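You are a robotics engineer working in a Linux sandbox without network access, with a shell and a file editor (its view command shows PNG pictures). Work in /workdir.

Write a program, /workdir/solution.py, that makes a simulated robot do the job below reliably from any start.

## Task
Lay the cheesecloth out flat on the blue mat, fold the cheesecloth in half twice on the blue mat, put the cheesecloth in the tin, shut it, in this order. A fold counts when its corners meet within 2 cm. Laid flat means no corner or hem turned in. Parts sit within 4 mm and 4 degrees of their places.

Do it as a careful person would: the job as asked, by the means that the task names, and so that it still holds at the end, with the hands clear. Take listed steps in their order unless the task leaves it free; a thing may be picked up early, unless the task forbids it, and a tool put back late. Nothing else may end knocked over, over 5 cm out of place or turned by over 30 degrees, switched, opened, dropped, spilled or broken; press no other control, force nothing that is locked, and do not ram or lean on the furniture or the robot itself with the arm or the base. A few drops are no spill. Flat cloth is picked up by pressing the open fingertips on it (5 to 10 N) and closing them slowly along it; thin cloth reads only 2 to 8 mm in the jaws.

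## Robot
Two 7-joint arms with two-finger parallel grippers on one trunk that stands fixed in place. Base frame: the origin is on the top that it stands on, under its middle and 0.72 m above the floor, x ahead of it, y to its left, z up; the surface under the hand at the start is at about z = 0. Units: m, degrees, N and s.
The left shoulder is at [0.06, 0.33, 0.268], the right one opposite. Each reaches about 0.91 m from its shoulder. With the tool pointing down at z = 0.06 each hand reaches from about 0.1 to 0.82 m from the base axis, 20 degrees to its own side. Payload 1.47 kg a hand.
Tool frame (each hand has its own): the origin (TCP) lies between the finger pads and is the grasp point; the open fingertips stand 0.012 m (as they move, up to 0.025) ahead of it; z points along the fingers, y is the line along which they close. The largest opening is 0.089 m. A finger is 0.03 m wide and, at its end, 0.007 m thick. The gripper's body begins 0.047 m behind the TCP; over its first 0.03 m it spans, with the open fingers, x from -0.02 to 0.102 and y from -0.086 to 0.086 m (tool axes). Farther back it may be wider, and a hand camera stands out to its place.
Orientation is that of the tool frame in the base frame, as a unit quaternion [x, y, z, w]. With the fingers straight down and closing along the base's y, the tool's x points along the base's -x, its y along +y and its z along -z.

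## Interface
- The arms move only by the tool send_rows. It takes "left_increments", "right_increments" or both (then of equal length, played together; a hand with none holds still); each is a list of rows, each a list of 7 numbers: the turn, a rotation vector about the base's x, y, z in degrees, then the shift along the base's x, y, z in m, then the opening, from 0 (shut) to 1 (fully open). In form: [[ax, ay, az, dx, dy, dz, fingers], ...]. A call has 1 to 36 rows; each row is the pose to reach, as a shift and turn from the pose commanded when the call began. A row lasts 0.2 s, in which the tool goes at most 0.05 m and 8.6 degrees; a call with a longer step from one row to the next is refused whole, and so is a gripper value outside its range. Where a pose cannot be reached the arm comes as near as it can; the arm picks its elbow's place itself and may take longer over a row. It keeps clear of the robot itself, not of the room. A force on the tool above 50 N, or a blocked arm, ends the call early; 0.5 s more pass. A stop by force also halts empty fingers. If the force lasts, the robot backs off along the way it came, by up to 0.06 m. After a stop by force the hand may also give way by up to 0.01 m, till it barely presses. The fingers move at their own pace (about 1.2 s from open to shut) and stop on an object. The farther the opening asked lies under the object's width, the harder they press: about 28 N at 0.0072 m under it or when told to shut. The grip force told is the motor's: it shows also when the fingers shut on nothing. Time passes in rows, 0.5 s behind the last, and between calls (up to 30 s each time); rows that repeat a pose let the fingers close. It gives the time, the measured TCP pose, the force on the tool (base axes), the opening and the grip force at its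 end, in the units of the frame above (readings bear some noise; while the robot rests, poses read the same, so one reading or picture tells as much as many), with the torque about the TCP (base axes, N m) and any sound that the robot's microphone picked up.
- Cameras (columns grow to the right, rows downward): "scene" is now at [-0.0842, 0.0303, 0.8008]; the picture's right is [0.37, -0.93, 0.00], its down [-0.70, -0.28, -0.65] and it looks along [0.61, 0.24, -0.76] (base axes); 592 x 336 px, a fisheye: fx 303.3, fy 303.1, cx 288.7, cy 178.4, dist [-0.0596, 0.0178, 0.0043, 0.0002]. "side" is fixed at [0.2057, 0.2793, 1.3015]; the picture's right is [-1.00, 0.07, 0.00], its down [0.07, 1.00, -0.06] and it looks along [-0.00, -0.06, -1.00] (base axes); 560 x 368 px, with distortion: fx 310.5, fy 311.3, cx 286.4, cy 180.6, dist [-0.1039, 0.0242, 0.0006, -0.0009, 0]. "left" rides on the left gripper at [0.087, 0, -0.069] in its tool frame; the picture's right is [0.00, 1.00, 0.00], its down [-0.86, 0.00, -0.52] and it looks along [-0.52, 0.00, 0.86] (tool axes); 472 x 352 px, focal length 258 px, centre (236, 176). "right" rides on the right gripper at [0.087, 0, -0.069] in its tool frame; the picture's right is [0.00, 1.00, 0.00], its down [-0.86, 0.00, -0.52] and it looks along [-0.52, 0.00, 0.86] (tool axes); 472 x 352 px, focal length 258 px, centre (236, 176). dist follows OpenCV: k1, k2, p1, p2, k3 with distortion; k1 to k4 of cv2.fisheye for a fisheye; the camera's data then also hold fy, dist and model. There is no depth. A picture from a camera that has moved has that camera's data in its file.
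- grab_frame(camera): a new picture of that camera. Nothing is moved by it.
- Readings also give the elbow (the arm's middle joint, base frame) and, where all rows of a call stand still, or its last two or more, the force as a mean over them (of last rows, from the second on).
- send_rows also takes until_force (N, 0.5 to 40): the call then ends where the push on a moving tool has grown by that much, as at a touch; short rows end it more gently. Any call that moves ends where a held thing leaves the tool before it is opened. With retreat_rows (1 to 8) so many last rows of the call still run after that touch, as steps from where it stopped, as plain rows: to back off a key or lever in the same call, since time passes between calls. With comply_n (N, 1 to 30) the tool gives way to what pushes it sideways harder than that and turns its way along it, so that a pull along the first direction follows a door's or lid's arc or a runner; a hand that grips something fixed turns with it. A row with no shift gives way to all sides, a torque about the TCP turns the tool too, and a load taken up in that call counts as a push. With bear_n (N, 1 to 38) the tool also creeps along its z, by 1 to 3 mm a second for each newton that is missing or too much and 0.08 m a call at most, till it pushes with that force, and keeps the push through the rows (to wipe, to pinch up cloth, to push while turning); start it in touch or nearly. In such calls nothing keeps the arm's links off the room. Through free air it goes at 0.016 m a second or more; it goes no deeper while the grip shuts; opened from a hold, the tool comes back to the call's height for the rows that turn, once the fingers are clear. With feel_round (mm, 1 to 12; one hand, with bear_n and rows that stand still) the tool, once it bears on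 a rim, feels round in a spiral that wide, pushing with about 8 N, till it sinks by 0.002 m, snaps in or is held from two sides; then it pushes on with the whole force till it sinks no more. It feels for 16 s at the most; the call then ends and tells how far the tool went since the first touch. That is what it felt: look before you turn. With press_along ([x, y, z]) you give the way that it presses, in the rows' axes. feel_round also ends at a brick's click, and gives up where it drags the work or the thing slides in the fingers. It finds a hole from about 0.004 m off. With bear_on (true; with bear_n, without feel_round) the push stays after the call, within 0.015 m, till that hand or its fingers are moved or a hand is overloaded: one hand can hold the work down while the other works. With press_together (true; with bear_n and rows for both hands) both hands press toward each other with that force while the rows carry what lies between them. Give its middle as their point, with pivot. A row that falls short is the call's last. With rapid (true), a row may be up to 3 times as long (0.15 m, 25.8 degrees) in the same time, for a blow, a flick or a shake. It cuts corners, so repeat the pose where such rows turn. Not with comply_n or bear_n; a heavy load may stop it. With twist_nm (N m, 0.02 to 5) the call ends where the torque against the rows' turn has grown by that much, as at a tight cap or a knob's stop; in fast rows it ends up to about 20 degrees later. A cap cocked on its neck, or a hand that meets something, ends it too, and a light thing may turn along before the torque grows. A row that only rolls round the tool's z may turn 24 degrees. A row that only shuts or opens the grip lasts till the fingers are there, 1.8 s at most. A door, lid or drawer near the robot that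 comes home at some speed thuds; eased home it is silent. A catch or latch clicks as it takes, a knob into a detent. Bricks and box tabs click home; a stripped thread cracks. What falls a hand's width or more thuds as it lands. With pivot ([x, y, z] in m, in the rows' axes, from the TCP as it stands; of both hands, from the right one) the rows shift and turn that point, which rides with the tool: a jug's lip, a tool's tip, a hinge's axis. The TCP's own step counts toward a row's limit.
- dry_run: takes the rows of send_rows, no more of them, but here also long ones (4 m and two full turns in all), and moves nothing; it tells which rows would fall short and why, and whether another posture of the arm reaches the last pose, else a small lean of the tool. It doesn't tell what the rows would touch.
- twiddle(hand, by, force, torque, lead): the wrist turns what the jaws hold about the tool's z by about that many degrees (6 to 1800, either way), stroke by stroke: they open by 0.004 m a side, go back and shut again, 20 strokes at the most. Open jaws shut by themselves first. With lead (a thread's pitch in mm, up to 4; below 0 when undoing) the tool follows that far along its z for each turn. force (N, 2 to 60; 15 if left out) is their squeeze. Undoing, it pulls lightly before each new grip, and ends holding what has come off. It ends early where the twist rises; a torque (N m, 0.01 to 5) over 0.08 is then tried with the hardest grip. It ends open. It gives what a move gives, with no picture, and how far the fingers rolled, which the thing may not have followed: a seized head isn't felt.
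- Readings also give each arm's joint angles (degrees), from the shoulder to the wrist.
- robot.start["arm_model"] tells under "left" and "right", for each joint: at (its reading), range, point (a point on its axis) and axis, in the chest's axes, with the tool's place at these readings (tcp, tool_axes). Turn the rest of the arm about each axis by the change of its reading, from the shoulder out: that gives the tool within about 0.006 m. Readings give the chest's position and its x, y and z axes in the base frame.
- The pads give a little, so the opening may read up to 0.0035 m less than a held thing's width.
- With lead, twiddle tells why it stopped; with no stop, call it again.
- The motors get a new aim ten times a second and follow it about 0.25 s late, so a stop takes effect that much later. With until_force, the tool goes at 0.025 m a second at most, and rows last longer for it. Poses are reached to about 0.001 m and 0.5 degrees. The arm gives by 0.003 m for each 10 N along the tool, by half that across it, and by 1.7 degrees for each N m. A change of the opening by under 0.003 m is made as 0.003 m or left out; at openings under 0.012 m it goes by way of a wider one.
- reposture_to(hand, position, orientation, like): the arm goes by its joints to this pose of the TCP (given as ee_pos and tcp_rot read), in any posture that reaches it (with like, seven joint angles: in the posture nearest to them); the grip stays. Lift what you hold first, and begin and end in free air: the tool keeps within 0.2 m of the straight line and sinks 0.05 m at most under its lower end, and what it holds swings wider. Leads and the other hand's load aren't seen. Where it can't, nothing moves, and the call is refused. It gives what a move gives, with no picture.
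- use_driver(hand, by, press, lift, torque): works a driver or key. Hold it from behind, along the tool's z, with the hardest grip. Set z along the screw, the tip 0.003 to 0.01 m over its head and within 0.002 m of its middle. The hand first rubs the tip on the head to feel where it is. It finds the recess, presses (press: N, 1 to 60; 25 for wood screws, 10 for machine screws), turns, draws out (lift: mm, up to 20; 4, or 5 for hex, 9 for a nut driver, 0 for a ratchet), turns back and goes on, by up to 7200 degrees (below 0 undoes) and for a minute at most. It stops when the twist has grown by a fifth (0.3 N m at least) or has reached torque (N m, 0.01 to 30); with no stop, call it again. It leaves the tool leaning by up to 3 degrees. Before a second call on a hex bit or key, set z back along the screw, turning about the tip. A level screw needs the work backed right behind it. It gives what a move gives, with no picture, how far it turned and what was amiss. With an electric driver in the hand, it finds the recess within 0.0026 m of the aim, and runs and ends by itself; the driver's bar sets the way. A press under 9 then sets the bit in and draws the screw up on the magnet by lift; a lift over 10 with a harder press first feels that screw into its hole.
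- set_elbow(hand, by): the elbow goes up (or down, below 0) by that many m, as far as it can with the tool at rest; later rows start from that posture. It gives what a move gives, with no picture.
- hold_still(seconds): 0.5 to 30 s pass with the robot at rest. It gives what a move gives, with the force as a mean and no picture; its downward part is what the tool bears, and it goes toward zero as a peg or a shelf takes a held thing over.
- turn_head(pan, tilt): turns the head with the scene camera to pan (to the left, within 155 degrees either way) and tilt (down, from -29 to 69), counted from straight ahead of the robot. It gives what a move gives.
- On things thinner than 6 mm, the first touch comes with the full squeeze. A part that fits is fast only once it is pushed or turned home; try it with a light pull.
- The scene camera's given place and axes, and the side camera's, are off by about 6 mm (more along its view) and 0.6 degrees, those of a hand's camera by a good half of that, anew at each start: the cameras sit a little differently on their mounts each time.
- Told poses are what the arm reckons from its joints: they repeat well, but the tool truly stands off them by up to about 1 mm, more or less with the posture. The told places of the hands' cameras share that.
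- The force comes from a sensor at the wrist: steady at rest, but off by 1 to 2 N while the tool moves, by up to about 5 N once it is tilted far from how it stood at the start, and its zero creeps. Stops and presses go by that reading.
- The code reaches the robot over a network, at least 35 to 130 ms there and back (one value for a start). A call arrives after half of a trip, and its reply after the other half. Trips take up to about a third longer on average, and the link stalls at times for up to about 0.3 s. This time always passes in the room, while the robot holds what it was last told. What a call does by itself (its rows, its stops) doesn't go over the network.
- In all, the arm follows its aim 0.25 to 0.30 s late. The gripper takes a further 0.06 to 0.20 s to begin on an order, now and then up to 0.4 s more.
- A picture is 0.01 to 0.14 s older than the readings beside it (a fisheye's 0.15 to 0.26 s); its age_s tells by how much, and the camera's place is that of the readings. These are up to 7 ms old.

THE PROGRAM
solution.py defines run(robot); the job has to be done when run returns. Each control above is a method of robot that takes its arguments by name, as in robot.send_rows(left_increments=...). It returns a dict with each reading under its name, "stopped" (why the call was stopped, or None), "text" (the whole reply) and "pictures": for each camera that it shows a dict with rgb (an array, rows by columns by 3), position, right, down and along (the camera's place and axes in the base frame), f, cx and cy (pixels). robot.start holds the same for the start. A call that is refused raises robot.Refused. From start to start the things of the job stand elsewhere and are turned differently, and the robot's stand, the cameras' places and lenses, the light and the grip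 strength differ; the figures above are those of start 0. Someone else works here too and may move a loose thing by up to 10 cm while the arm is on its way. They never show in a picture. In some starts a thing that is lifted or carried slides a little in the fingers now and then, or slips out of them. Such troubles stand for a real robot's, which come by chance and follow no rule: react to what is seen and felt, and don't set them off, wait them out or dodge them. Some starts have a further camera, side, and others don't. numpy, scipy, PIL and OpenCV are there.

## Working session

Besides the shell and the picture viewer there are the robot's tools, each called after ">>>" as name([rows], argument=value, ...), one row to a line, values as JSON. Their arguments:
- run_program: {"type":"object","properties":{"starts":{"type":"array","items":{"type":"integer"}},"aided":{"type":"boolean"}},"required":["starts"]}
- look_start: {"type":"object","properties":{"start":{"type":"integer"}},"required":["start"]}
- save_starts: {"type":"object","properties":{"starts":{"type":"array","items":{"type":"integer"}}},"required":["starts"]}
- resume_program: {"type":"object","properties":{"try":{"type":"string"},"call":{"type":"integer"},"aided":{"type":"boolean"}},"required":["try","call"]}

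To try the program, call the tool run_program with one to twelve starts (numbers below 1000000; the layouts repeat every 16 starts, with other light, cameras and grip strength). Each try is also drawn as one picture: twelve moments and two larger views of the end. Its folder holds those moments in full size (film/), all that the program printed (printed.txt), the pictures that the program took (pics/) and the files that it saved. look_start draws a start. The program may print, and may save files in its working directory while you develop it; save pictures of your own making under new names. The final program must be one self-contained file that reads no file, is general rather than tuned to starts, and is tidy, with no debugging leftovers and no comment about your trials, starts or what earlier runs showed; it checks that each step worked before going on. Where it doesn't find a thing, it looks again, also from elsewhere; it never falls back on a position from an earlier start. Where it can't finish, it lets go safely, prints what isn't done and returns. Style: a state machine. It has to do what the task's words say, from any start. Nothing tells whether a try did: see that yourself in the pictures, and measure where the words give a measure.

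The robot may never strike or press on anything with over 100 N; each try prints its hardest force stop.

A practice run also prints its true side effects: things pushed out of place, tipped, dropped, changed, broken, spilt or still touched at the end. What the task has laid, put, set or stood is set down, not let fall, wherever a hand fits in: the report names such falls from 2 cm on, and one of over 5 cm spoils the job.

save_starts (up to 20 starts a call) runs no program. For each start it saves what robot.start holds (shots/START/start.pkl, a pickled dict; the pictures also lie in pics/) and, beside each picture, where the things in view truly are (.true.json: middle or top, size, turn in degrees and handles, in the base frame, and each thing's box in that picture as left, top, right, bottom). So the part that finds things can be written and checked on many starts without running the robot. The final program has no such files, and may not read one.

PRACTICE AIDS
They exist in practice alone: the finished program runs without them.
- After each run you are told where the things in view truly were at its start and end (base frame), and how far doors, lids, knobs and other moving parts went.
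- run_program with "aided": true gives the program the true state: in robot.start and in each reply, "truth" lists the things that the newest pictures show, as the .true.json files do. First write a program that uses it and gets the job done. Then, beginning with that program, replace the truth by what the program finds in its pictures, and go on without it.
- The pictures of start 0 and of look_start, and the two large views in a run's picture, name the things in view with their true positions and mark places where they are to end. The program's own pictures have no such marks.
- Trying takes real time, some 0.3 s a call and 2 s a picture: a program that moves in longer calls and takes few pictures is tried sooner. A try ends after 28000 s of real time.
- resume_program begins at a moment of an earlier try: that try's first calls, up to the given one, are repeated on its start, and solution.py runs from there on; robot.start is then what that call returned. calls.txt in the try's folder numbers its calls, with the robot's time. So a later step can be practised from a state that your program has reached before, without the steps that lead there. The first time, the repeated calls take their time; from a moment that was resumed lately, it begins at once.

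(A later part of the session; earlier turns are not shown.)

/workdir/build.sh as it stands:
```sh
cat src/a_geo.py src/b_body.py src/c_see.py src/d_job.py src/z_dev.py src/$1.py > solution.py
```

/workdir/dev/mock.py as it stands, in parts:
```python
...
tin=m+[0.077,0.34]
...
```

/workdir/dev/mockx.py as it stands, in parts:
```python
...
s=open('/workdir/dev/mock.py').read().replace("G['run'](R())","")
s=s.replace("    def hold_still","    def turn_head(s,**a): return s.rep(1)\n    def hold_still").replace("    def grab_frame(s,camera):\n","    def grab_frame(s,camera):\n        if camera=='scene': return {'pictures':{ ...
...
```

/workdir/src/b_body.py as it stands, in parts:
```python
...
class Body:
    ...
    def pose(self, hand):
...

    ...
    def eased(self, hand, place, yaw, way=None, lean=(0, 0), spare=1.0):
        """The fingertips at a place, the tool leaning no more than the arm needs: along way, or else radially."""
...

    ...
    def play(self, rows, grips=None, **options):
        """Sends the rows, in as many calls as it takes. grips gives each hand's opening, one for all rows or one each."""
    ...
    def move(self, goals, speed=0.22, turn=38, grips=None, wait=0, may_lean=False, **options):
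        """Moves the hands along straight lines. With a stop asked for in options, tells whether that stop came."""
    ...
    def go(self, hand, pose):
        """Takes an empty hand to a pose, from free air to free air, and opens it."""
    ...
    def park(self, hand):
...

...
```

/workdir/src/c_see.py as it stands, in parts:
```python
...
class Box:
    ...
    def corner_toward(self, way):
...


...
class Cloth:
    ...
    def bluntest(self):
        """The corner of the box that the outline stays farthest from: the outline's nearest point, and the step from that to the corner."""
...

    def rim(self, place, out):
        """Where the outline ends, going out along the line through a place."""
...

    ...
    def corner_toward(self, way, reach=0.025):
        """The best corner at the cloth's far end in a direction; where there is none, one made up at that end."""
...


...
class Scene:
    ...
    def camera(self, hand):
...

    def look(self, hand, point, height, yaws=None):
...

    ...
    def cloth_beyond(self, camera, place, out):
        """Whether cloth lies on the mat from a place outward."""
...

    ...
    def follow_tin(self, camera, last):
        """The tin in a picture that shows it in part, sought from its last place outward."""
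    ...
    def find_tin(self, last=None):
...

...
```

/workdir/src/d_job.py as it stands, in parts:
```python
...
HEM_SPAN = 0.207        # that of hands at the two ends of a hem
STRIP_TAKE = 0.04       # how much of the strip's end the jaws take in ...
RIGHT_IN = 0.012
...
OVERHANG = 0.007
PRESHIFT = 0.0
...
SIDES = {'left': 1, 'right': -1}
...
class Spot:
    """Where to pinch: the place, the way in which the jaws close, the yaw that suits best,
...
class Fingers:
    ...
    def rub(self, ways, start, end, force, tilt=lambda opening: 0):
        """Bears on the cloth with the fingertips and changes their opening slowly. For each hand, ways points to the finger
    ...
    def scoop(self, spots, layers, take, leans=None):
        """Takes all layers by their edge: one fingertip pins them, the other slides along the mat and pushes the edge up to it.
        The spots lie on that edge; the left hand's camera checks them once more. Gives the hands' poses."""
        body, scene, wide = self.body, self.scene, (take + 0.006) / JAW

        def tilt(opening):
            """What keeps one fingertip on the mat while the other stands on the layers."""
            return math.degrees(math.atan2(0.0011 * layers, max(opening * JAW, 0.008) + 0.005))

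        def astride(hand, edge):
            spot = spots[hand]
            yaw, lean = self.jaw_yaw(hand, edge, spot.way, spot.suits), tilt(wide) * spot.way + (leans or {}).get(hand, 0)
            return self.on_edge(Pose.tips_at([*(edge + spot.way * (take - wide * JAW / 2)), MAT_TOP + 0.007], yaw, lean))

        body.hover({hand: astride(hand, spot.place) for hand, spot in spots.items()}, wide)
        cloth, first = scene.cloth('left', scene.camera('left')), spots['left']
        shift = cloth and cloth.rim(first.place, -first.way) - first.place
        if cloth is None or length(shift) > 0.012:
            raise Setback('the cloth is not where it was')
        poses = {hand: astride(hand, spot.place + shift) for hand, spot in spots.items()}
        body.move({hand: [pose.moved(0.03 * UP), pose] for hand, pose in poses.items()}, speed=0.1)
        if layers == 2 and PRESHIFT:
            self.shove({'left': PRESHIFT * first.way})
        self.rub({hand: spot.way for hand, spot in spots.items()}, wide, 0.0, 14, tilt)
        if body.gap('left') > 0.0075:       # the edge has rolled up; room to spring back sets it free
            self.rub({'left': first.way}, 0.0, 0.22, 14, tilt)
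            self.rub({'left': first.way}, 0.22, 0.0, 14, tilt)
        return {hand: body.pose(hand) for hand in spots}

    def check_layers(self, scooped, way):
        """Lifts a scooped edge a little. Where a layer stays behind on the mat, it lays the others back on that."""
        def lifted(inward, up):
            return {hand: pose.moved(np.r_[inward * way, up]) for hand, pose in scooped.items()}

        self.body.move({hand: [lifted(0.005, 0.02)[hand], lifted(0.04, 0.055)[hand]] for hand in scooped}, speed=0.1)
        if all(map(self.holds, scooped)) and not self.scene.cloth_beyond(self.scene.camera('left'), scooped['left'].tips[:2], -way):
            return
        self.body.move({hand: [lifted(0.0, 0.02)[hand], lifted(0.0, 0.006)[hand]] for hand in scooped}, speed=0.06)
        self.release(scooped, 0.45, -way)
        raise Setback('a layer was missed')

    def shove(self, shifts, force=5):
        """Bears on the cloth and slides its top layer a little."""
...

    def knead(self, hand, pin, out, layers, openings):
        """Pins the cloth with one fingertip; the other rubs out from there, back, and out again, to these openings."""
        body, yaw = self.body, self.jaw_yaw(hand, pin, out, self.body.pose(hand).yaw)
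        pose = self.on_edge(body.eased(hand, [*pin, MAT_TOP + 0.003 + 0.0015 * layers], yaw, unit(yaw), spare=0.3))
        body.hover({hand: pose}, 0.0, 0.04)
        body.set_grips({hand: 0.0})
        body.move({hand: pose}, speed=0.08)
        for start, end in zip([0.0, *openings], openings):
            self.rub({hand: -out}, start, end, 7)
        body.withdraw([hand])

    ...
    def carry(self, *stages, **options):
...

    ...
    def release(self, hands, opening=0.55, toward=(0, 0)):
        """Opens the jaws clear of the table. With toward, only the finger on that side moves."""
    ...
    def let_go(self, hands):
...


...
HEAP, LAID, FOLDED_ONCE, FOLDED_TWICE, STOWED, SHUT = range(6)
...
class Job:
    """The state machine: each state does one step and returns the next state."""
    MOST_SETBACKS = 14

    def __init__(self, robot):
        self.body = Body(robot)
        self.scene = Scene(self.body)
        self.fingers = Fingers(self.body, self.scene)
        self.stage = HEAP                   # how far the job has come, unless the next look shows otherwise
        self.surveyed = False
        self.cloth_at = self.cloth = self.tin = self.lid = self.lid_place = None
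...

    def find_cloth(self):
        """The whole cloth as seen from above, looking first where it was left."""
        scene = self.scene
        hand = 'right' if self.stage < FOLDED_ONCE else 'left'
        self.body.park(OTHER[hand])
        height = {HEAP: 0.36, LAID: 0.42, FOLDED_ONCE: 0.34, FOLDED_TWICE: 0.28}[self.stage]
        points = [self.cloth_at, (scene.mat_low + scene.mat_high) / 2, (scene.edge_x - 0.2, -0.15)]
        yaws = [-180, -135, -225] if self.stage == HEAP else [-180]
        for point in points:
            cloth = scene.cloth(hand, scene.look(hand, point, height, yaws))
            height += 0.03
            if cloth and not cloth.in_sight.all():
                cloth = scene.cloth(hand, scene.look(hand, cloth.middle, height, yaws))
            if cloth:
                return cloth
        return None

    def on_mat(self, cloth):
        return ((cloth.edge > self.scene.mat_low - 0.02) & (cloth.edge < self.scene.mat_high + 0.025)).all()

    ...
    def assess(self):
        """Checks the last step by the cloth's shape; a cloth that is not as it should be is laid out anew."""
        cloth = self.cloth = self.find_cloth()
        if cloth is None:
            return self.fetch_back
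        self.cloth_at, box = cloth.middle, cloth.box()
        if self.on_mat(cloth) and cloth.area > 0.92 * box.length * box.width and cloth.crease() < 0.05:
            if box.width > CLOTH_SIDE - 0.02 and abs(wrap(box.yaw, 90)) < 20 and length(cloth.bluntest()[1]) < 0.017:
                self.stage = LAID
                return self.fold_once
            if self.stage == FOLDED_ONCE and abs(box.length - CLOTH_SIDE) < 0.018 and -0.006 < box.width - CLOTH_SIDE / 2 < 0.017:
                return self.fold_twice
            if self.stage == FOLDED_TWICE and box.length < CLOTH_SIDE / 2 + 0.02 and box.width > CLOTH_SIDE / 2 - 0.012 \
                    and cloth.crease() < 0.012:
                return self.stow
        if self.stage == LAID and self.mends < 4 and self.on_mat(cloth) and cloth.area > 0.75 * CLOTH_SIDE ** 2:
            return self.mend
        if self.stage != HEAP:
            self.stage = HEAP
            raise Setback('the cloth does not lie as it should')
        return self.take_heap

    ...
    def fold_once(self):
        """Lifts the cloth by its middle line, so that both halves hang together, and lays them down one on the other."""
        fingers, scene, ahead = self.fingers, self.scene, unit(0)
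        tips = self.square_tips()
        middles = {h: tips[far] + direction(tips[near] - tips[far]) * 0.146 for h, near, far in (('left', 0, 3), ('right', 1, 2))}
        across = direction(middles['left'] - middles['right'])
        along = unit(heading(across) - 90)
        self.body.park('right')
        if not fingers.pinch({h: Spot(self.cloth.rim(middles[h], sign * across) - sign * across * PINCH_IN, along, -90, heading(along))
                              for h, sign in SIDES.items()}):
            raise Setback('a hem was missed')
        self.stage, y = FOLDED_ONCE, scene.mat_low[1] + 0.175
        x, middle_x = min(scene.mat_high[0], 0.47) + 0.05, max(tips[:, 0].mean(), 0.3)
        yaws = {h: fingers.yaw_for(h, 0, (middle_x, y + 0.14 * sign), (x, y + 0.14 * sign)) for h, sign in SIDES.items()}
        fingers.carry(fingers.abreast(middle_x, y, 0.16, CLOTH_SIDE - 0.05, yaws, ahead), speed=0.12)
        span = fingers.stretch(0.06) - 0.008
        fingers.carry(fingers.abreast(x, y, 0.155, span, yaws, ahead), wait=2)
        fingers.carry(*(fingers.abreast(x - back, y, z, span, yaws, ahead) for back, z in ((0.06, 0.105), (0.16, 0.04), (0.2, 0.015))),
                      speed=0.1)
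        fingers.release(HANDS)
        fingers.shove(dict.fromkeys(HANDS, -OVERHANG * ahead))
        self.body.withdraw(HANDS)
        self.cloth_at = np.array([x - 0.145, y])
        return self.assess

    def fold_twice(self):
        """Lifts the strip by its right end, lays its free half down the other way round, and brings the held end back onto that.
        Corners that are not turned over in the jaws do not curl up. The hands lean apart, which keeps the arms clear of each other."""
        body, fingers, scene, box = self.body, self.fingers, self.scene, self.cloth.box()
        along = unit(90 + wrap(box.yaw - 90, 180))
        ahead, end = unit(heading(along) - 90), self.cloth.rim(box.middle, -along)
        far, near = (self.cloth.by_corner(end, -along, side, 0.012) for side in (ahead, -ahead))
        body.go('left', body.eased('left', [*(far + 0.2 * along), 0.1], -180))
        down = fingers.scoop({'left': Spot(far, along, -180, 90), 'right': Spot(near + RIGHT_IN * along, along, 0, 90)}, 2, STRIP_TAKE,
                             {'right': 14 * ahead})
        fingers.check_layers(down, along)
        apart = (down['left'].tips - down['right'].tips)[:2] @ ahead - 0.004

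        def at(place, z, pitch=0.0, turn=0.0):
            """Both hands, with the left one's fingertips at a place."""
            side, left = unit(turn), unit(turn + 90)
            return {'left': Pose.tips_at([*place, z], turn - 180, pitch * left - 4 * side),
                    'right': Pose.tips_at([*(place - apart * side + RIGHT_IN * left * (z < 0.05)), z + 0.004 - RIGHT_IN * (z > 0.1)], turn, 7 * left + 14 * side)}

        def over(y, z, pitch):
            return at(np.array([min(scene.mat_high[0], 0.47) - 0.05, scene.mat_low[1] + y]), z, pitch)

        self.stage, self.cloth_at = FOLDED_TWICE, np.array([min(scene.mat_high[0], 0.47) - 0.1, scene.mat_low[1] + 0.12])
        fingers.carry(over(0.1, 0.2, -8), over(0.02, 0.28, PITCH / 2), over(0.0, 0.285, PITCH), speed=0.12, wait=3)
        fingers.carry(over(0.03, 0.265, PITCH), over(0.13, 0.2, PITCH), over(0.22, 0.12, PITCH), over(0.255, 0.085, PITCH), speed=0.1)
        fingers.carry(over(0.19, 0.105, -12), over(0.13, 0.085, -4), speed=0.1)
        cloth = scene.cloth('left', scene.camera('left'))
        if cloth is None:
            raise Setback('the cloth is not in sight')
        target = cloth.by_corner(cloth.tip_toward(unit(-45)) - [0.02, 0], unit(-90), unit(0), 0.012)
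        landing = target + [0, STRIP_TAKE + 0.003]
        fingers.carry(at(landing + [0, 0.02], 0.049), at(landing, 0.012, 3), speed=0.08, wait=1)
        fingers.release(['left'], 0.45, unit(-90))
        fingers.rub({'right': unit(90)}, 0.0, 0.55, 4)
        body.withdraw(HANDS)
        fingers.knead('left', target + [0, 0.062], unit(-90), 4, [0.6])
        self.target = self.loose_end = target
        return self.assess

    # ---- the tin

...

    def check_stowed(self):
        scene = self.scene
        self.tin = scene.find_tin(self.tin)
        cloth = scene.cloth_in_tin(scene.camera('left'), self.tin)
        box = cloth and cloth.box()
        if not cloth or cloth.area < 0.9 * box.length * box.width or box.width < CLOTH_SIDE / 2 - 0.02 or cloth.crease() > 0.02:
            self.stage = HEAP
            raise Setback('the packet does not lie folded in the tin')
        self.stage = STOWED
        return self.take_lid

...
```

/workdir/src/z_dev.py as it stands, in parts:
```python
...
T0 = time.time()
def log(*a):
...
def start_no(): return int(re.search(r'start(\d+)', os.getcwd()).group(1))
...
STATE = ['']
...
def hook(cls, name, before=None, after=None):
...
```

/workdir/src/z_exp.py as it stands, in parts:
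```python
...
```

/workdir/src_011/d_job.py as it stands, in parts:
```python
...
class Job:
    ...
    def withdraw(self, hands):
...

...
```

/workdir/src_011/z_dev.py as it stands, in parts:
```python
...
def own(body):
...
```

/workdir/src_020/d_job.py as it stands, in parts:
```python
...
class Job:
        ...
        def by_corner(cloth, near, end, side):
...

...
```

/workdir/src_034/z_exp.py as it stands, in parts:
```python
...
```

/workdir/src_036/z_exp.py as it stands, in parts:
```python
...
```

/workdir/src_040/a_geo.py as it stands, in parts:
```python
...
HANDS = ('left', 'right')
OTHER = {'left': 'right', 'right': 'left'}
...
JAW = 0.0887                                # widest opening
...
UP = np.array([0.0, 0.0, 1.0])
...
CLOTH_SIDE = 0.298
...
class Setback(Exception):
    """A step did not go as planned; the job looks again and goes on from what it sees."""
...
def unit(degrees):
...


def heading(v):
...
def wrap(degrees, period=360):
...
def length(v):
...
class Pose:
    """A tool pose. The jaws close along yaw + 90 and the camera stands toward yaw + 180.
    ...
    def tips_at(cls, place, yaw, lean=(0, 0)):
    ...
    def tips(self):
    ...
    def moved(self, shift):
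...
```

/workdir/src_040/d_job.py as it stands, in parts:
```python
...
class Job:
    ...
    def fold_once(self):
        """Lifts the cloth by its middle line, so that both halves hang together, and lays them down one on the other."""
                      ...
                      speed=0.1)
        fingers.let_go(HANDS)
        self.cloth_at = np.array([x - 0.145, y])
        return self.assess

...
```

```bash
cd /workdir; cp -r src src_042; cat > /tmp/ed.py <<'EOF'
import re
p='/workdir/src/d_job.py'; s=open(p).read()
def rep(a,b,n=1):
    global s
    assert s.count(a)==n,(a,s.count(a)); s=s.replace(a,b)
def between(a,b,new):
    global s
    i=s.index(a); j=s.index(b,i); s=s[:i]+new+s[j:]
between("STRIP_TAKE =","SIDES =","""STRIP_TAKE = 0.052      # how much of the strip's end the jaws take in
PACKET_TAKE = 0.052     # how much of the packet they take in
STRIP_SKEW, FAR_IN, NEAR_IN, BY_EDGE, FLAP = 0, 0.017, 0.012, False, 0.038
""")
between("        if layers == 2 and PRESHIFT:","        return {hand: body.pose(hand) for hand in spots}","""        self.rub({hand: spot.way for hand, spot in spots.items()}, wide, 0.0, 14, tilt)
""")
between("    def check_layers(","    def knead(",'''    def check_layers(self, scooped, way, thickest):
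        """Lifts a scooped edge a little. Where a layer stays behind on the mat, or the edge is rolled up in the jaws, it lays it back."""
        def lifted(inward, up):
            return {hand: pose.moved(np.r_[inward * way, up]) for hand, pose in scooped.items()}

        rolled = max(map(self.body.gap, scooped)) > thickest
        if not rolled:
            self.body.move({hand: [lifted(0.005, 0.02)[hand], lifted(0.04, 0.055)[hand]] for hand in scooped}, speed=0.1)
            if all(map(self.holds, scooped)) and not self.scene.cloth_beyond(self.scene.camera('left'), scooped['left'].tips[:2], -way):
                return
            self.body.move({hand: lifted(0.0, 0.02)[hand] for hand in scooped}, speed=0.06)
        self.body.move(lifted(0.0, 0.006), speed=0.06)
        self.release(scooped, 0.55, -way)
        raise Setback('the edge has rolled up' if rolled else 'a layer was missed')

    def smooth(self, hand, pose, out):
        """Flattens a curled corner: one fingertip pins the cloth at the pose, the other strokes outward and bears on the tips."""
        body = self.body
        body.move({hand: body.pose(hand).moved(0.04 * UP)})
        body.move({hand: pose.moved(0.04 * UP)}, grips={hand: 0.0}, wait=2)
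        body.move({hand: pose}, speed=0.05)
        self.rub({hand: -out}, 0.0, 0.6, 10, lambda opening: np.interp(opening, [0.5, 0.6], [0, 6]))
        body.withdraw([hand])

''')
between("    def find_cloth(self):","    def on_mat(",'''    def find_cloth(self):
        """The whole cloth as seen from above, looking first where it was left."""
        scene, seen = self.scene, None
        height = {HEAP: 0.36, LAID: 0.42, FOLDED_ONCE: 0.34, FOLDED_TWICE: 0.28}[self.stage]
        for point in (self.cloth_at, (scene.mat_low + scene.mat_high) / 2, (scene.edge_x - 0.2, -0.15)):
            for more in (0.0, 0.03):
                hand = 'left' if point[1] > (0.26 if self.stage < FOLDED_ONCE else 0.05) else 'right'
                self.body.park(OTHER[hand])
                with suppress(Setback):
                    seen = scene.cloth(hand, scene.look(hand, point, height + more, [-180, -135, -225] if self.stage == HEAP else [-180])) or seen
                if seen is None or seen.in_sight.all():
                    break
                point = seen.middle
            if seen:
                return seen
        return None

''')
rep("""        fingers.release(HANDS)
        fingers.shove(dict.fromkeys(HANDS, -OVERHANG * ahead))
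        self.body.withdraw(HANDS)
""","""        fingers.let_go(HANDS)
""")
between("    def fold_twice(self):","    def check_stowed(",'''    def fold_twice(self):
        """Turns the strip's right end over onto its left end, the left hand at its far corner and the right hand at its near one.
        The hands lean apart, which keeps the arms clear of each other."""
        body, fingers, scene, box = self.body, self.fingers, self.scene, self.cloth.box()
        along = unit(90 + wrap(box.yaw - 90, 180))
        ahead, askew, onward = (unit(heading(along) + turn) for turn in (-90, STRIP_SKEW, -STRIP_SKEW))
        right_end, left_end = self.cloth.rim(box.middle, -along), self.cloth.rim(box.middle, along)
        far, near = self.cloth.by_corner(right_end, -along, ahead, FAR_IN), self.cloth.by_corner(right_end, -along, -ahead, NEAR_IN)
        target = self.cloth.by_corner(left_end, along, ahead, FAR_IN - 0.005)
        body.go('left', body.eased('left', [*(far + 0.2 * along), 0.1], -180))
        down = fingers.scoop({'left': Spot(far, askew, -180, 90), 'right': Spot(near, along, 0, 90)}, 2, STRIP_TAKE, {'right': 14 * ahead})
        fingers.check_layers(down, along, 0.008)
        start, beside = down['left'].tips[:2], ((down['right'].tips - down['left'].tips)[:2] @ ahead + 0.0003 * STRIP_SKEW) * ahead

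        def at(place, z, left_pitch, right_pitch, opening=0.0):
            """Both hands, with the left one's right fingertip at the place."""
            poses = {'left': Pose.tips_at([*place, z], down['left'].yaw - 2 * STRIP_SKEW, left_pitch * onward - 4 * ahead),
                     'right': Pose.tips_at([*(place + beside), z + 0.005], down['right'].yaw, right_pitch * along + 13 * ahead)}
            return {h: pose.moved(pose.rot.apply([0, -SIDES[h] * opening * JAW / 2, 0])) for h, pose in poses.items()}

        self.stage, self.cloth_at, self.loose_end = FOLDED_TWICE, target - 0.075 * along - 0.06 * ahead, target
        landing = target - FLAP * onward
        fingers.carry(at((start + landing) / 2, 0.085, -10, 8), at(landing - 0.05 * along, 0.07, -12, 12), speed=0.1)
        cloth = scene.cloth('left', scene.camera('left'))
        seen = cloth.by_corner(target, along, ahead, FAR_IN - 0.005) if cloth else target
        if length(seen - target) < 0.02:
            target = seen
        landing, openings = target - FLAP * onward, np.array([0.12, 0.24, 0.36, 0.45, 0.45])
        fingers.carry(at(landing - 0.01 * along, 0.04, -8, 14), at(landing, 0.014, 0, 15), speed=0.08, wait=1)
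        body.play({h: [at(landing, 0.014, 9 * o, 15 + 11 * o, o)[h] for o in openings] for h in HANDS}, dict.fromkeys(HANDS, openings))
        body.move(at(target + 0.012 * onward, 0.012, 4, 22, 0.45), speed=0.04)
        body.move(at(target + 0.006 * onward, 0.06, 0, 22, 0.45))
        body.move({'right': body.pose('right').moved([0, -0.25, 0.04])}, may_lean=True)
        return self.assess

    # ---- the tin

    def stow(self):
        """Takes the packet by its four loose corners, so that none can shift, and lays it down along the tin's diagonal."""
        body, fingers, scene, box = self.body, self.fingers, self.scene, self.cloth.box()
        self.tin = scene.find_tin(self.tin)
        turn, inset = (90, 0.055) if BY_EDGE else (45, 0.0)
        out = unit(wrap(box.yaw, 90) + turn)
        if BY_EDGE:
            edge = self.cloth.by_corner(self.cloth.rim(box.middle, out), out, unit(heading(out) - 90), inset)
            drop, end, suits, lean = 0.163 - PACKET_TAKE, 0.077 - PACKET_TAKE, -180, 20
            path = ((-0.07, drop + 0.07), (-0.06, drop + 0.01), (-0.025, drop - 0.03), (end - 0.012, 0.04), (end, 0.016))
        else:
            edge = self.cloth.rim(box.corner_toward(out), out)
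            drop, end, suits, lean = CLOTH_SIDE / math.sqrt(2) + 0.005 - PACKET_TAKE, 0.095 - PACKET_TAKE, -225, 25
            path = ((-0.095, drop + 0.08), (-0.095, drop + 0.025), (-0.06, drop - 0.025), (end - 0.047, 0.075), (end - 0.012, 0.04), (end, 0.016))
        down = fingers.scoop({'left': Spot(edge, -out, suits, heading(-out))}, 4, PACKET_TAKE)
        fingers.check_layers(down, -out, 0.02)
        here, self.loose_end = down['left'], None
        fingers.carry({'left': body.eased('left', [*(here.tips[:2] - out * 0.1), 0.245], here.yaw)}, speed=0.1)

        def over_tin(offset, z, lean, aside=0.0):
            way, yaw = unit(self.tin.yaw + turn), here.yaw + wrap(self.tin.yaw + turn - heading(out))
            place = self.tin.middle + way * offset + unit(yaw) * aside + unit(self.tin.yaw) * (0.022 if BY_EDGE else 0.0)
            return {'left': body.eased('left', [*place, z], yaw, lean=-lean * way, spare=0.4)}

        for aside in (0.03, 0.0, 0.06, 0.03):
            fingers.carry(over_tin(-0.05, 0.265, 0, aside), speed=0.12, wait=1)
            last, self.tin = self.tin, scene.follow_tin(scene.camera('left'), self.tin) or self.tin
            if self.tin is not last and length(self.tin.middle - last.middle) < 0.01:
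                break
        else:
            raise Setback('the tin is not in sight')
        fingers.carry(over_tin(*path[0], lean), speed=0.12, wait=3)
        fingers.carry(*(over_tin(offset, z, lean) for offset, z in path[1:]), speed=0.08)
        fingers.release(['left'], 0.27, unit(self.tin.yaw + turn))
        self.stage, diagonal = STOWED, unit(self.tin.yaw + 45)
        pin = self.tin.middle + diagonal * (0.045 if BY_EDGE else end - 0.014)
        if BY_EDGE:
            body.move({'left': body.pose('left').moved(0.02 * UP)})
        fingers.smooth('left', body.eased('left', [*pin, 0.013], here.yaw + wrap(self.tin.yaw + 45 - heading(out)), lean=3 * diagonal, spare=0.4), diagonal)
        return self.check_stowed

''')
rep("if box.width > CLOTH_SIDE - 0.02 and abs(wrap(box.yaw, 90)) < 20 and length(cloth.bluntest()[1]) < 0.017:",
    "if cloth.area > 0.96 * CLOTH_SIDE ** 2 and abs(wrap(box.yaw, 90)) < 20 and length(cloth.bluntest()[1]) < 0.017:")
rep("abs(box.length - CLOTH_SIDE) < 0.018 and -0.006 < box.width - CLOTH_SIDE / 2 < 0.017","-0.008 < box.length - CLOTH_SIDE < 0.014 and -0.003 < box.width - CLOTH_SIDE / 2 < 0.014")
rep("MOST_SETBACKS = 14","MOST_SETBACKS = 24")
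open(p,'w').write(s)
EOF
python /tmp/ed.py; cat dev/mockx.py; cat > src/x19.py <<'EOF'
N = start_no()
BY_EDGE = bool(N % 2)
STRIP_TAKE, STRIP_SKEW, FAR_IN, NEAR_IN = ((0.052, 0, 0.017, 0.012), (0.052, 12, 0.014, 0.02), (0.04, 12, 0.014, 0.02))[N % 3]
def setup(job):
    log('RES', 'edge', BY_EDGE, STRIP_TAKE, STRIP_SKEW, FAR_IN, NEAR_IN)
    rec = job.recover
    def recover():
        return None if time.time() - T0 > 1200 else rec()
    job.recover = recover
    if N % 4: job.take_lid = lambda: None
def late(): return STATE[0] in ('fold_twice', 'stow')
hook(Job, 'fold_twice', before=lambda s: own('strip'), after=lambda s, r: own('folded'))
hook(Fingers, 'rub', after=lambda s, r, ways, a, b, *_: (late() or STATE[0] == 'mend') and own('rub ' + ''.join(h[0] for h in ways)))
hook(Fingers, 'carry', after=lambda s, r, *a: late() and own('carry'))
hook(Fingers, 'release', after=lambda s, r, *a: STATE[0] in ('fold_once', 'fold_twice', 'stow') and own('freed'))
hook(Job, 'check_stowed', before=lambda s: own('stowed'))
hook(Cloth, 'crease', after=lambda s, r: log(f'     crease {r:.3f} blunt {length(s.bluntest()[1]):.3f}'))
EOF
sh build.sh x19
```

```text
"""runs a resume experiment on the kinematic stand-in"""
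import sys,re
s=open('/workdir/dev/mock.py').read().replace("G['run'](R())","")
s=s.replace("    def hold_still","    def turn_head(s,**a): return s.rep(1)\n    def hold_still").replace("    def grab_frame(s,camera):\n","    def grab_frame(s,camera):\n        if camera=='scene': return {'pictures':{'scene':{'rgb':np.zeros((4,4,3),np.uint8)}}}\n")
s=s.replace("'centre':[0,0,0]}]","'centre':[*m,0]},{'name':'blue mat','top':[*m,0]}]")
exec(s)
def resumed(robot,tag):
    job=G['Job'](robot); sc=job.scene; sc.mat_low,sc.mat_high,sc.edge_x=m-[.19,.2],m+[.19,.2],far+.03; sc.wood={'left':-0.47,'right':-0.47}
    job.surveyed=True; job.body.elbow_limit=far-0.58; job.cloth_at=m+[0.1,0]; job.body.park('left'); job.body.park('right'); return job
G['resumed']=resumed; G['run'](R()); print(open('log.txt').read()[-1500:])
```

```bash
cd /workdir; for n in 209 220 208 211 213 222 221; do python dev/mock.py $n 2>&1 | tail -4 | cut -c1-200; grep -E "PRINT|Trace" /tmp/mock/000_start$n/log.txt | sort | uniq -c | head -5; done
```

```text
  File "<string>", line 1623, in <lambda>
NameError: name 'own' is not defined

['fold_once'] 4
      1 PRINT Traceback (most recent call last):
      1 PRINT ['fold_once'] 4
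      1 Traceback (most recent call last):
  File "<string>", line 1623, in <lambda>
NameError: name 'own' is not defined

['fold_once'] 4
      1 PRINT Traceback (most recent call last):
      1 PRINT ['fold_once'] 4
      1 Traceback (most recent call last):
  File "<string>", line 1623, in <lambda>
NameError: name 'own' is not defined

['fold_once'] 4
      1 PRINT Traceback (most recent call last):
      1 PRINT ['fold_once'] 4
      1 Traceback (most recent call last):
  File "<string>", line 1623, in <lambda>
NameError: name 'own' is not defined

['fold_once'] 4
      1 PRINT Traceback (most recent call last):
      1 PRINT ['fold_once'] 4
      1 Traceback (most recent call last):
  File "<string>", line 1623, in <lambda>
NameError: name 'own' is not defined

['fold_once'] 4
      1 PRINT Traceback (most recent call last):
      1 PRINT ['fold_once'] 4
      1 Traceback (most recent call last):
  File "<string>", line 1623, in <lambda>
NameError: name 'own' is not defined

['fold_once'] 4
      1 PRINT Traceback (most recent call last):
      1 PRINT ['fold_once'] 4
      1 Traceback (most recent call last):
  File "<string>", line 1623, in <lambda>
NameError: name 'own' is not defined

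['fold_once'] 4
      1 PRINT Traceback (most recent call last):
      1 PRINT ['fold_once'] 4
      1 Traceback (most recent call last):
```

```bash
cd /workdir; sed -i "1i exec(open('/workdir/src/z_exp.py').read())" src/x19.py; sh build.sh x19; for n in 209 220 208 211 213 222 221; do python dev/mock.py $n 2>&1 | tail -2 | cut -c1-200; grep -E "PRINT|Trace" /tmp/mock/000_start$n/log.txt | sort | uniq -c | head -5; done
```

```text
fold_twice: the cloth is not where it was
['check_stowed'] 7
      1 PRINT ['check_stowed'] 7
      1 PRINT fold_twice: the cloth is not where it was
The cloth lies folded in the shut tin.
['check_shut'] 8
      1 PRINT The cloth lies folded in the shut tin.
      1 PRINT ['check_shut'] 8
      1 PRINT fold_twice: the cloth is not where it was
The cloth lies folded in the shut tin.
['check_shut'] 8
      1 PRINT The cloth lies folded in the shut tin.
      1 PRINT ['check_shut'] 8
      1 PRINT fold_twice: the cloth is not where it was
fold_twice: the cloth is not where it was
['check_stowed'] 7
      1 PRINT ['check_stowed'] 7
      1 PRINT fold_twice: the cloth is not where it was
fold_twice: the cloth is not where it was
['check_stowed'] 7
      1 PRINT ['check_stowed'] 7
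      1 PRINT fold_twice: the cloth is not where it was
fold_twice: the cloth is not where it was
['check_stowed'] 7
      1 PRINT ['check_stowed'] 7
      1 PRINT fold_twice: the cloth is not where it was
fold_twice: the cloth is not where it was
['check_stowed'] 7
      1 PRINT ['check_stowed'] 7
      1 PRINT fold_twice: the cloth is not where it was
```

```bash
cd /workdir; grep -A32 -m1 "== fold_twice" /tmp/mock/000_start208/log.txt | cut -c1-200
```

```text
132.9 == fold_twice (stage 2; call 74)
     room 0.042
139.0 pic 14 fold_twice own [[np.float64(0.47200000000000003), np.float64(0.6100000000000001), 0.01], [np.float64(0.47200000000000003), np.float64(0.6100000000000001), 0.01], [np.float64(0.47200000000
     B([0.382  0.1294] yaw 90.0 0.2050 x 0.1520 top 0.0000) fill 0.923 sight 0.76 sides [0.154 0.204 0.15  0.168]
     room 0.043
RES rub lr hand [0.434 0.075 0.01 ] [0.472 0.61  0.01 ] [[0, 0, 0], [0, 0, 0], [0, 0, 0]] 2D 0 3D 0 g 0.003 0.003 0.0 [0.0, 0.0, 0.0]
     scoop 0.003 left [0.4337 0.0755 0.01  ]
     scoop 0.003 right [0.3405 0.0766 0.0134]
     room 0.040
145.3 pic 15 fold_twice own [[np.float64(0.47200000000000003), np.float64(0.6100000000000001), 0.01], [np.float64(0.47200000000000003), np.float64(0.6100000000000001), 0.01], [np.float64(0.47200000000
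     room 0.041
RES carry hand [0.441 0.236 0.07 ] [0.472 0.61  0.01 ] [[0, 0, 0], [0, 0, 0], [0, 0, 0]] 2D 0 3D 0 g 0.003 0.003 0.0 [0.0, 0.0, 0.0]
147.6 pic 16 fold_twice own [[np.float64(0.47200000000000003), np.float64(0.6100000000000001), 0.01], [np.float64(0.47200000000000003), np.float64(0.6100000000000001), 0.01], [np.float64(0.47200000000
     B([0.375  0.1199] yaw 0.0 0.1500 x 0.1500 top 0.0000) fill 1.013 sight 0.98 sides [0.148 0.149 0.148 0.149]
PRINT fold_twice: the cloth is not where it was
147.6 == recover (stage 3; call 84)
     room 0.046
154.2 == assess (stage 3; call 88)
159.3 pic 17 assess own [[np.float64(0.47200000000000003), np.float64(0.6100000000000001), 0.01], [np.float64(0.47200000000000003), np.float64(0.6100000000000001), 0.01], [np.float64(0.472000000000000
     B([0.375  0.1199] yaw 0.0 0.1500 x 0.1500 top 0.0000) fill 1.013 sight 1.00 sides [0.148 0.149 0.148 0.149]
     crease 0.000 blunt 0.001
     crease 0.000 blunt 0.001
159.3 == stow (stage 3; call 92)
162.4 pic 18 stow own [[np.float64(0.47200000000000003), np.float64(0.6100000000000001), 0.01], [np.float64(0.47200000000000003), np.float64(0.6100000000000001), 0.01], [np.float64(0.47200000000000003
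     tin (B([0.402  0.5398] yaw 90.0 0.2150 x 0.2140 top 0.0000), B([0.402 0.54 ] yaw 0.0 0.2160 x 0.2160 top 0.0000))
166.3 pic 19 stow own [[np.float64(0.47200000000000003), np.float64(0.6100000000000001), 0.01], [np.float64(0.47200000000000003), np.float64(0.6100000000000001), 0.01], [np.float64(0.47200000000000003
     B([0.375  0.1199] yaw 90.0 0.1500 x 0.1500 top 0.0000) fill 0.986 sight 0.81 sides [0.148 0.132 0.138 0.144]
RES rub l hand [0.412 0.157 0.01 ] [0.472 0.61  0.01 ] [[0, 0, 0], [0, 0, 0], [0, 0, 0]] 2D 0 3D 0 g 0.003 0.0887 0.0 [0.0, 0.0, 0.0]
     scoop 0.003 left [0.4123 0.1572 0.01  ]
172.6 pic 20 stow own [[np.float64(0.47200000000000003), np.float64(0.6100000000000001), 0.01], [np.float64(0.47200000000000003), np.float64(0.6100000000000001), 0.01], [np.float64(0.47200000000000003
RES carry hand [0.342 0.086 0.245] [0.472 0.61  0.01 ] [[0, 0, 0], [0, 0, 0], [0, 0, 0]] 2D 0 3D 0 g 0.003 0.0887 0.0 [0.0, 0.0, 0.0]
RES carry hand [0.345 0.526 0.265] [0.472 0.61  0.01 ] [[0, 0, 0], [0, 0, 0], [0, 0, 0]] 2D 0 3D 0 g 0.003 0.0887 0.0 [0.0, 0.0, 0.0]
179.9 pic 21 stow own [[np.float64(0.47200000000000003), np.float64(0.6100000000000001), 0.01], [np.float64(0.47200000000000003), np.float64(0.6100000000000001), 0.01], [np.float64(0.47200000000000003
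```

```bash
cd /workdir; python - <<'EOF'
p='/workdir/src/d_job.py'; s=open(p).read()
a="""        seen = cloth.by_corner(target, along, ahead, FAR_IN - 0.005) if cloth else target
        if length(seen - target) < 0.02:
            target = seen
"""
b="""        with suppress(Setback):
            seen = cloth.by_corner(target, along, ahead, FAR_IN - 0.005) if cloth else target
            target = seen if length(seen - target) < 0.02 else target
"""
assert a in s; open(p,'w').write(s.replace(a,b))
EOF
sh build.sh x19; for n in 209 220 211; do python dev/mock.py $n 2>&1 | tail -2 | cut -c1-200; grep -E "PRINT|Trace" /tmp/mock/000_start$n/log.txt | sort | uniq -c | head -5; done
```

```text
['check_stowed'] 7
      1 PRINT ['check_stowed'] 7
The cloth lies folded in the shut tin.
['check_shut'] 9
      1 PRINT The cloth lies folded in the shut tin.
      1 PRINT ['check_shut'] 9
['check_stowed'] 8
      1 PRINT ['check_stowed'] 8
```

>>> run_program(starts=[208,209,210,211,212,213,214,215,216,217,219,220], aided=true)

```text
start 208: the program ran to its end; ended at 325 s after 148 calls; force stops 0; side effects: strain cloth is still touched; picture: runs/043_start208/film.png
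truly, at the start (base frame, m): cheesecloth middle [0.357, -0.159, 0.017], its own corners [[0.275, -0.187, 0.003], [0.284, -0.099, 0.001], [0.316, -0.063, 0.001], [0.497, -0.163, 0.002]], 32% lying open; blue mat top [0.325, 0.2, 0.003], turned 90.0 degrees; tin top [0.402, 0.54, 0.004], turned 90.0 degrees; tin lid middle [0.073, 0.624, 0.02], turned 43.0 degrees
truly, at the end (base frame, m): cheesecloth middle [0.496, 0.123, 0.173], its own corners [[0.449, 0.03, 0.267], [0.456, 0.215, 0.275], [0.476, 0.264, 0.048], [0.5, 0.016, 0.025]], 16% lying open; blue mat top [0.325, 0.2, 0.003], turned 90.0 degrees; tin top [0.402, 0.54, 0.004], turned 90.0 degrees; tin lid middle [0.073, 0.624, 0.02], turned 43.0 degrees
assess: the cloth does not lie as it should
lay: the hands do not hold the ends of one hem
['lay'] 1248

start 209: the program ran to its end; ended at 516 s after 218 calls; force stops 0; side effects: strain cloth is still touched; picture: runs/043_start209/film.png
truly, at the start (base frame, m): cheesecloth middle [0.208, -0.137, 0.018], its own corners [[0.127, -0.19, 0.001], [0.116, -0.099, 0.001], [0.158, -0.024, 0.002], [0.363, -0.167, 0.001]], 37% lying open; blue mat top [0.225, 0.25, 0.003], turned 90.0 degrees; tin top [0.302, 0.59, 0.004], turned 90.0 degrees; tin lid middle [0.007, 0.719, 0.02], turned -37.0 degrees; tin middle [0.302, 0.59, 0.025], turned 90.0 degrees
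truly, at the end (base frame, m): cheesecloth middle [0.27, 0.313, 0.005], its own corners [[0.132, 0.16, 0.01], [0.402, 0.204, 0.02], [0.405, 0.474, 0.007], [0.114, 0.441, 0.004]], 96% lying open; blue mat top [0.225, 0.25, 0.003], turned 90.0 degrees; tin top [0.302, 0.59, 0.004], turned 90.0 degrees; tin lid middle [0.007, 0.719, 0.02], turned -37.0 degrees
assess: the cloth does not lie as it should
assess: the cloth does not lie as it should
['assess'] 2332

start 210: the program ran to its end; ended at 302 s after 146 calls; force stops 0; side effects: none; picture: runs/043_start210/film.png
truly, at the start (base frame, m): cheesecloth middle [0.231, -0.187, 0.016], its own corners [[0.134, -0.193, 0.004], [0.153, -0.105, 0.001], [0.207, -0.071, 0.001], [0.358, -0.258, 0.002]], 36% lying open; blue mat top [0.275, 0.25, 0.003], turned 90.0 degrees; tin top [0.352, 0.59, 0.004], turned 90.0 degrees; tin lid middle [0.025, 0.634, 0.02], turned 78.0 degrees; tin middle [0.352, 0.59, 0.025], turned 90.0 degrees
truly, at the end (base frame, m): cheesecloth middle [0.362, 0.585, 0.008], its own corners [[0.416, 0.649, 0.005], [0.407, 0.635, 0.007], [0.432, 0.669, 0.005], [0.433, 0.657, 0.02]], 29% lying open; blue mat top [0.275, 0.25, 0.003], turned 90.0 degrees; tin top [0.352, 0.59, 0.004], turned 90.0 degrees; tin lid middle [0.025, 0.634, 0.02], turned 78.0 degrees; tin middle [0.352, 0.59, 0.025], turned 90.0 degrees
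stow: a layer was missed
['check_stowed'] 1274

start 211: the program ran to its end; ended at 401 s after 186 calls; force stops 0; side effects: strain cloth is still touched; picture: runs/043_start211/film.png
truly, at the start (base frame, m): cheesecloth middle [0.307, -0.122, 0.019], its own corners [[0.234, -0.184, 0.001], [0.236, -0.085, 0.001], [0.239, -0.028, 0.008], [0.46, -0.141, 0.002]], 37% lying open; blue mat top [0.275, 0.25, 0.003], turned 90.0 degrees; tin top [0.352, 0.59, 0.004], turned 90.0 degrees; tin lid middle [0.002, 0.628, 0.02], turned 73.0 degrees; tin middle [0.352, 0.59, 0.025], turned 90.0 degrees
truly, at the end (base frame, m): cheesecloth middle [0.25, 0.181, 0.005], its own corners [[0.38, 0.022, 0.003], [0.158, 0.086, 0.008], [0.126, 0.342, 0.014], [0.409, 0.313, 0.005]], 95% lying open; blue mat top [0.275, 0.25, 0.003], turned 90.0 degrees; tin top [0.352, 0.59, 0.004], turned 90.0 degrees; tin lid middle [0.002, 0.628, 0.02], turned 73.0 degrees; tin middle [0.352, 0.59, 0.025], turned 90.0 degrees
fold_twice: the edge has rolled up
assess: the cloth does not lie as it should
assess: the cloth does not lie as it should
['assess'] 1439

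start 212: the program ran to its end; ended at 545 s after 255 calls; force stops 0; side effects: none; picture: runs/043_start212/film.png
truly, at the start (base frame, m): cheesecloth middle [0.307, -0.13, 0.018], its own corners [[0.217, -0.14, 0.001], [0.213, -0.053, 0.001], [0.297, -0.019, 0.001], [0.443, -0.204, 0.001]], 36% lying open; blue mat top [0.325, 0.25, 0.003], turned 90.0 degrees; tin top [0.402, 0.59, 0.004], turned 90.0 degrees; tin lid middle [-0.012, 0.582, 0.02], turned 94.0 degrees; tin middle [0.402, 0.59, 0.025], turned 90.0 degrees
truly, at the end (base frame, m): cheesecloth middle [0.403, 0.597, 0.009], its own corners [[0.473, 0.663, 0.005], [0.453, 0.643, 0.005], [0.475, 0.646, 0.029], [0.48, 0.66, 0.011]], 26% lying open; blue mat top [0.325, 0.25, 0.003], turned 90.0 degrees; tin top [0.402, 0.59, 0.004], turned 90.0 degrees; tin lid middle [0.402, 0.591, 0.058], turned 90.0 degrees; tin middle [0.402, 0.59, 0.025], turned 90.0 degrees
assess: the cloth does not lie as it should
take_trailing_corner: the cloth has not opened out
The cloth lies folded in the shut tin.
['check_shut'] 1790

start 213: the program ran to its end; ended at 482 s after 249 calls; force stops 0; side effects: none; picture: runs/043_start213/film.png
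truly, at the start (base frame, m): cheesecloth middle [0.374, -0.121, 0.015], its own corners [[0.289, -0.143, 0.009], [0.271, -0.061, 0.001], [0.341, -0.014, 0.001], [0.516, -0.134, 0.012]], 34% lying open; blue mat top [0.325, 0.25, 0.003], turned 90.0 degrees; tin top [0.402, 0.59, 0.004], turned 90.0 degrees; tin lid middle [0.088, 0.622, 0.02], turned 164.0 degrees
truly, at the end (base frame, m): cheesecloth middle [0.384, 0.224, 0.007], its own corners [[0.45, 0.092, 0.005], [0.448, 0.094, 0.004], [0.447, 0.368, 0.004], [0.455, 0.364, 0.016]], 48% lying open; blue mat top [0.325, 0.25, 0.003], turned 90.0 degrees; tin top [0.402, 0.59, 0.004], turned 90.0 degrees; tin lid middle [0.088, 0.622, 0.02], turned 164.0 degrees
stow: a layer was missed
stow: a layer was missed
stow: a layer was missed
stow: a layer was missed
stow: a layer was missed
stow: a layer was missed
assess: the cloth does not lie as it should
fold_twice: the edge has rolled up
['fold_twice'] 1584

start 214: the program ran to its end; ended at 502 s after 223 calls; force stops 0; side effects: none; picture: runs/043_start214/film.png
truly, at the start (base frame, m): cheesecloth middle [0.391, -0.155, 0.019], its own corners [[0.297, -0.158, 0.002], [0.332, -0.068, 0.001], [0.385, -0.034, 0.001], [0.516, -0.242, 0.001]], 36% lying open; blue mat top [0.325, 0.2, 0.003], turned 90.0 degrees; tin top [0.402, 0.54, 0.004], turned 90.0 degrees; tin lid middle [0.097, 0.535, 0.02], turned 104.0 degrees
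truly, at the end (base frame, m): cheesecloth middle [0.354, 0.179, 0.006], its own corners [[0.492, 0.084, 0.004], [0.211, 0.039, 0.004], [0.217, 0.33, 0.004], [0.497, 0.291, 0.021]], 88% lying open; blue mat top [0.325, 0.2, 0.003], turned 90.0 degrees; tin top [0.402, 0.54, 0.004], turned 90.0 degrees; tin lid middle [0.097, 0.535, 0.02], turned 104.0 degrees; tin middle [0.402, 0.54, 0.025], turned 90.0 degrees
assess: the cloth does not lie as it should
assess: the cloth does not lie as it should
['assess'] 2117

start 215: the program ran to its end; ended at 550 s after 250 calls; force stops 0; side effects: none; picture: runs/043_start215/film.png
truly, at the start (base frame, m): cheesecloth middle [0.321, -0.179, 0.015], its own corners [[0.231, -0.191, 0.003], [0.227, -0.106, 0.001], [0.303, -0.061, 0.001], [0.462, -0.235, 0.001]], 35% lying open; blue mat top [0.275, 0.25, 0.003], turned 90.0 degrees; tin top [0.352, 0.59, 0.004], turned 90.0 degrees; tin lid middle [0.025, 0.585, 0.02], turned 125.0 degrees; tin middle [0.352, 0.59, 0.025], turned 90.0 degrees
truly, at the end (base frame, m): cheesecloth middle [0.285, 0.225, 0.006], its own corners [[0.137, 0.112, 0.004], [0.42, 0.084, 0.016], [0.432, 0.37, 0.004], [0.145, 0.362, 0.012]], 93% lying open; blue mat top [0.275, 0.25, 0.003], turned 90.0 degrees; tin top [0.352, 0.59, 0.004], turned 90.0 degrees; tin lid middle [0.025, 0.585, 0.02], turned 125.0 degrees; tin middle [0.352, 0.59, 0.025], turned 90.0 degrees
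fold_twice: the edge has rolled up
assess: the cloth does not lie as it should
take_trailing_corner: the cloth has not opened out
take_heap: stopped in row 1 (right hand): the held thing left the tool; the commanded pose is now the measured one
mend: the right hand fell short of [0.16 0.18 0.07]
['mend'] 1773

start 216: the program ran to its end; ended at 296 s after 150 calls; force stops 0; side effects: none; picture: runs/043_start216/film.png
truly, at the start (base frame, m): cheesecloth middle [0.25, -0.138, 0.018], its own corners [[0.164, -0.156, 0.007], [0.151, -0.079, 0.001], [0.219, -0.029, 0.001], [0.396, -0.193, 0.001]], 36% lying open; blue mat top [0.275, 0.25, 0.003], turned 90.0 degrees; tin top [0.352, 0.59, 0.004], turned 90.0 degrees; tin lid middle [0.004, 0.611, 0.02], turned -128.0 degrees; tin middle [0.352, 0.59, 0.025], turned 90.0 degrees
truly, at the end (base frame, m): cheesecloth middle [0.362, 0.583, 0.008], its own corners [[0.423, 0.645, 0.005], [0.427, 0.643, 0.005], [0.431, 0.668, 0.005], [0.435, 0.656, 0.017]], 28% lying open; blue mat top [0.275, 0.25, 0.003], turned 90.0 degrees; tin top [0.352, 0.59, 0.004], turned 90.0 degrees; tin lid middle [0.352, 0.589, 0.058], turned -90.0 degrees; tin middle [0.352, 0.59, 0.025], turned 90.0 degrees
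stow: a layer was missed
The cloth lies folded in the shut tin.
['check_shut'] 1043

start 217: the program ran to its end; ended at 269 s after 133 calls; force stops 0; side effects: none; picture: runs/043_start217/film.png
truly, at the start (base frame, m): cheesecloth middle [0.343, -0.253, 0.016], its own corners [[0.255, -0.277, 0.005], [0.249, -0.187, 0.001], [0.302, -0.149, 0.001], [0.474, -0.271, 0.004]], 32% lying open; blue mat top [0.325, 0.2, 0.003], turned 90.0 degrees; tin top [0.402, 0.54, 0.004], turned 90.0 degrees; tin lid middle [0.083, 0.559, 0.02], turned -63.0 degrees
truly, at the end (base frame, m): cheesecloth middle [0.423, 0.565, 0.01], its own corners [[0.484, 0.59, 0.005], [0.475, 0.62, 0.005], [0.497, 0.642, 0.005], [0.476, 0.641, 0.012]], 27% lying open; blue mat top [0.325, 0.2, 0.003], turned 90.0 degrees; tin top [0.402, 0.54, 0.004], turned 90.0 degrees; tin lid middle [0.083, 0.559, 0.02], turned -63.0 degrees; tin middle [0.402, 0.54, 0.025], turned 90.0 degrees
stow: a layer was missed
['check_stowed'] 1152

start 219: the program ran to its end; ended at 388 s after 184 calls; force stops 0; side effects: none; picture: runs/043_start219/film.png
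truly, at the start (base frame, m): cheesecloth middle [0.28, -0.228, 0.017], its own corners [[0.194, -0.245, 0.01], [0.187, -0.164, 0.001], [0.253, -0.112, 0.001], [0.379, -0.243, 0.001]], 28% lying open; blue mat top [0.325, 0.2, 0.003], turned 90.0 degrees; tin top [0.402, 0.54, 0.004], turned 90.0 degrees; tin lid middle [0.104, 0.593, 0.02], turned 138.0 degrees
truly, at the end (base frame, m): cheesecloth middle [0.394, 0.261, 0.01], its own corners [[0.448, 0.32, 0.012], [0.458, 0.329, 0.03], [0.453, 0.346, 0.01], [0.454, 0.319, 0.01]], 26% lying open; blue mat top [0.325, 0.2, 0.003], turned 90.0 degrees; tin top [0.402, 0.54, 0.004], turned 90.0 degrees; tin lid middle [0.104, 0.593, 0.02], turned 138.0 degrees; tin middle [0.402, 0.54, 0.025], turned 90.0 degrees
take_trailing_corner: the corner was missed
take_heap: the heap was missed
take_heap: the heap was missed
stow: a layer was missed
['stow'] 1317

start 220: the program ran to its end; ended at 313 s after 127 calls; force stops 0; side effects: strain cloth is still touched; picture: runs/043_start220/film.png
truly, at the start (base frame, m): cheesecloth middle [0.169, -0.117, 0.016], its own corners [[0.076, -0.124, 0.002], [0.077, -0.037, 0.001], [0.181, 0.001, 0.001], [0.295, -0.201, 0.002]], 35% lying open; blue mat top [0.225, 0.25, 0.003], turned 90.0 degrees; tin top [0.302, 0.59, 0.004], turned 90.0 degrees; tin lid middle [0.034, 0.649, 0.02], turned 82.0 degrees; tin middle [0.302, 0.59, 0.025], turned 90.0 degrees
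truly, at the end (base frame, m): cheesecloth middle [0.373, 0.017, 0.216], its own corners [[0.361, -0.032, 0.091], [0.368, 0.178, 0.183], [0.426, 0.062, 0.133], [0.383, -0.181, 0.252]], 31% lying open; blue mat top [0.225, 0.25, 0.003], turned 90.0 degrees; tin top [0.302, 0.59, 0.004], turned 90.0 degrees; tin lid middle [0.034, 0.649, 0.02], turned 82.0 degrees
take_trailing_corner: no two opposite corners were found
['take_trailing_corner'] 1341
```

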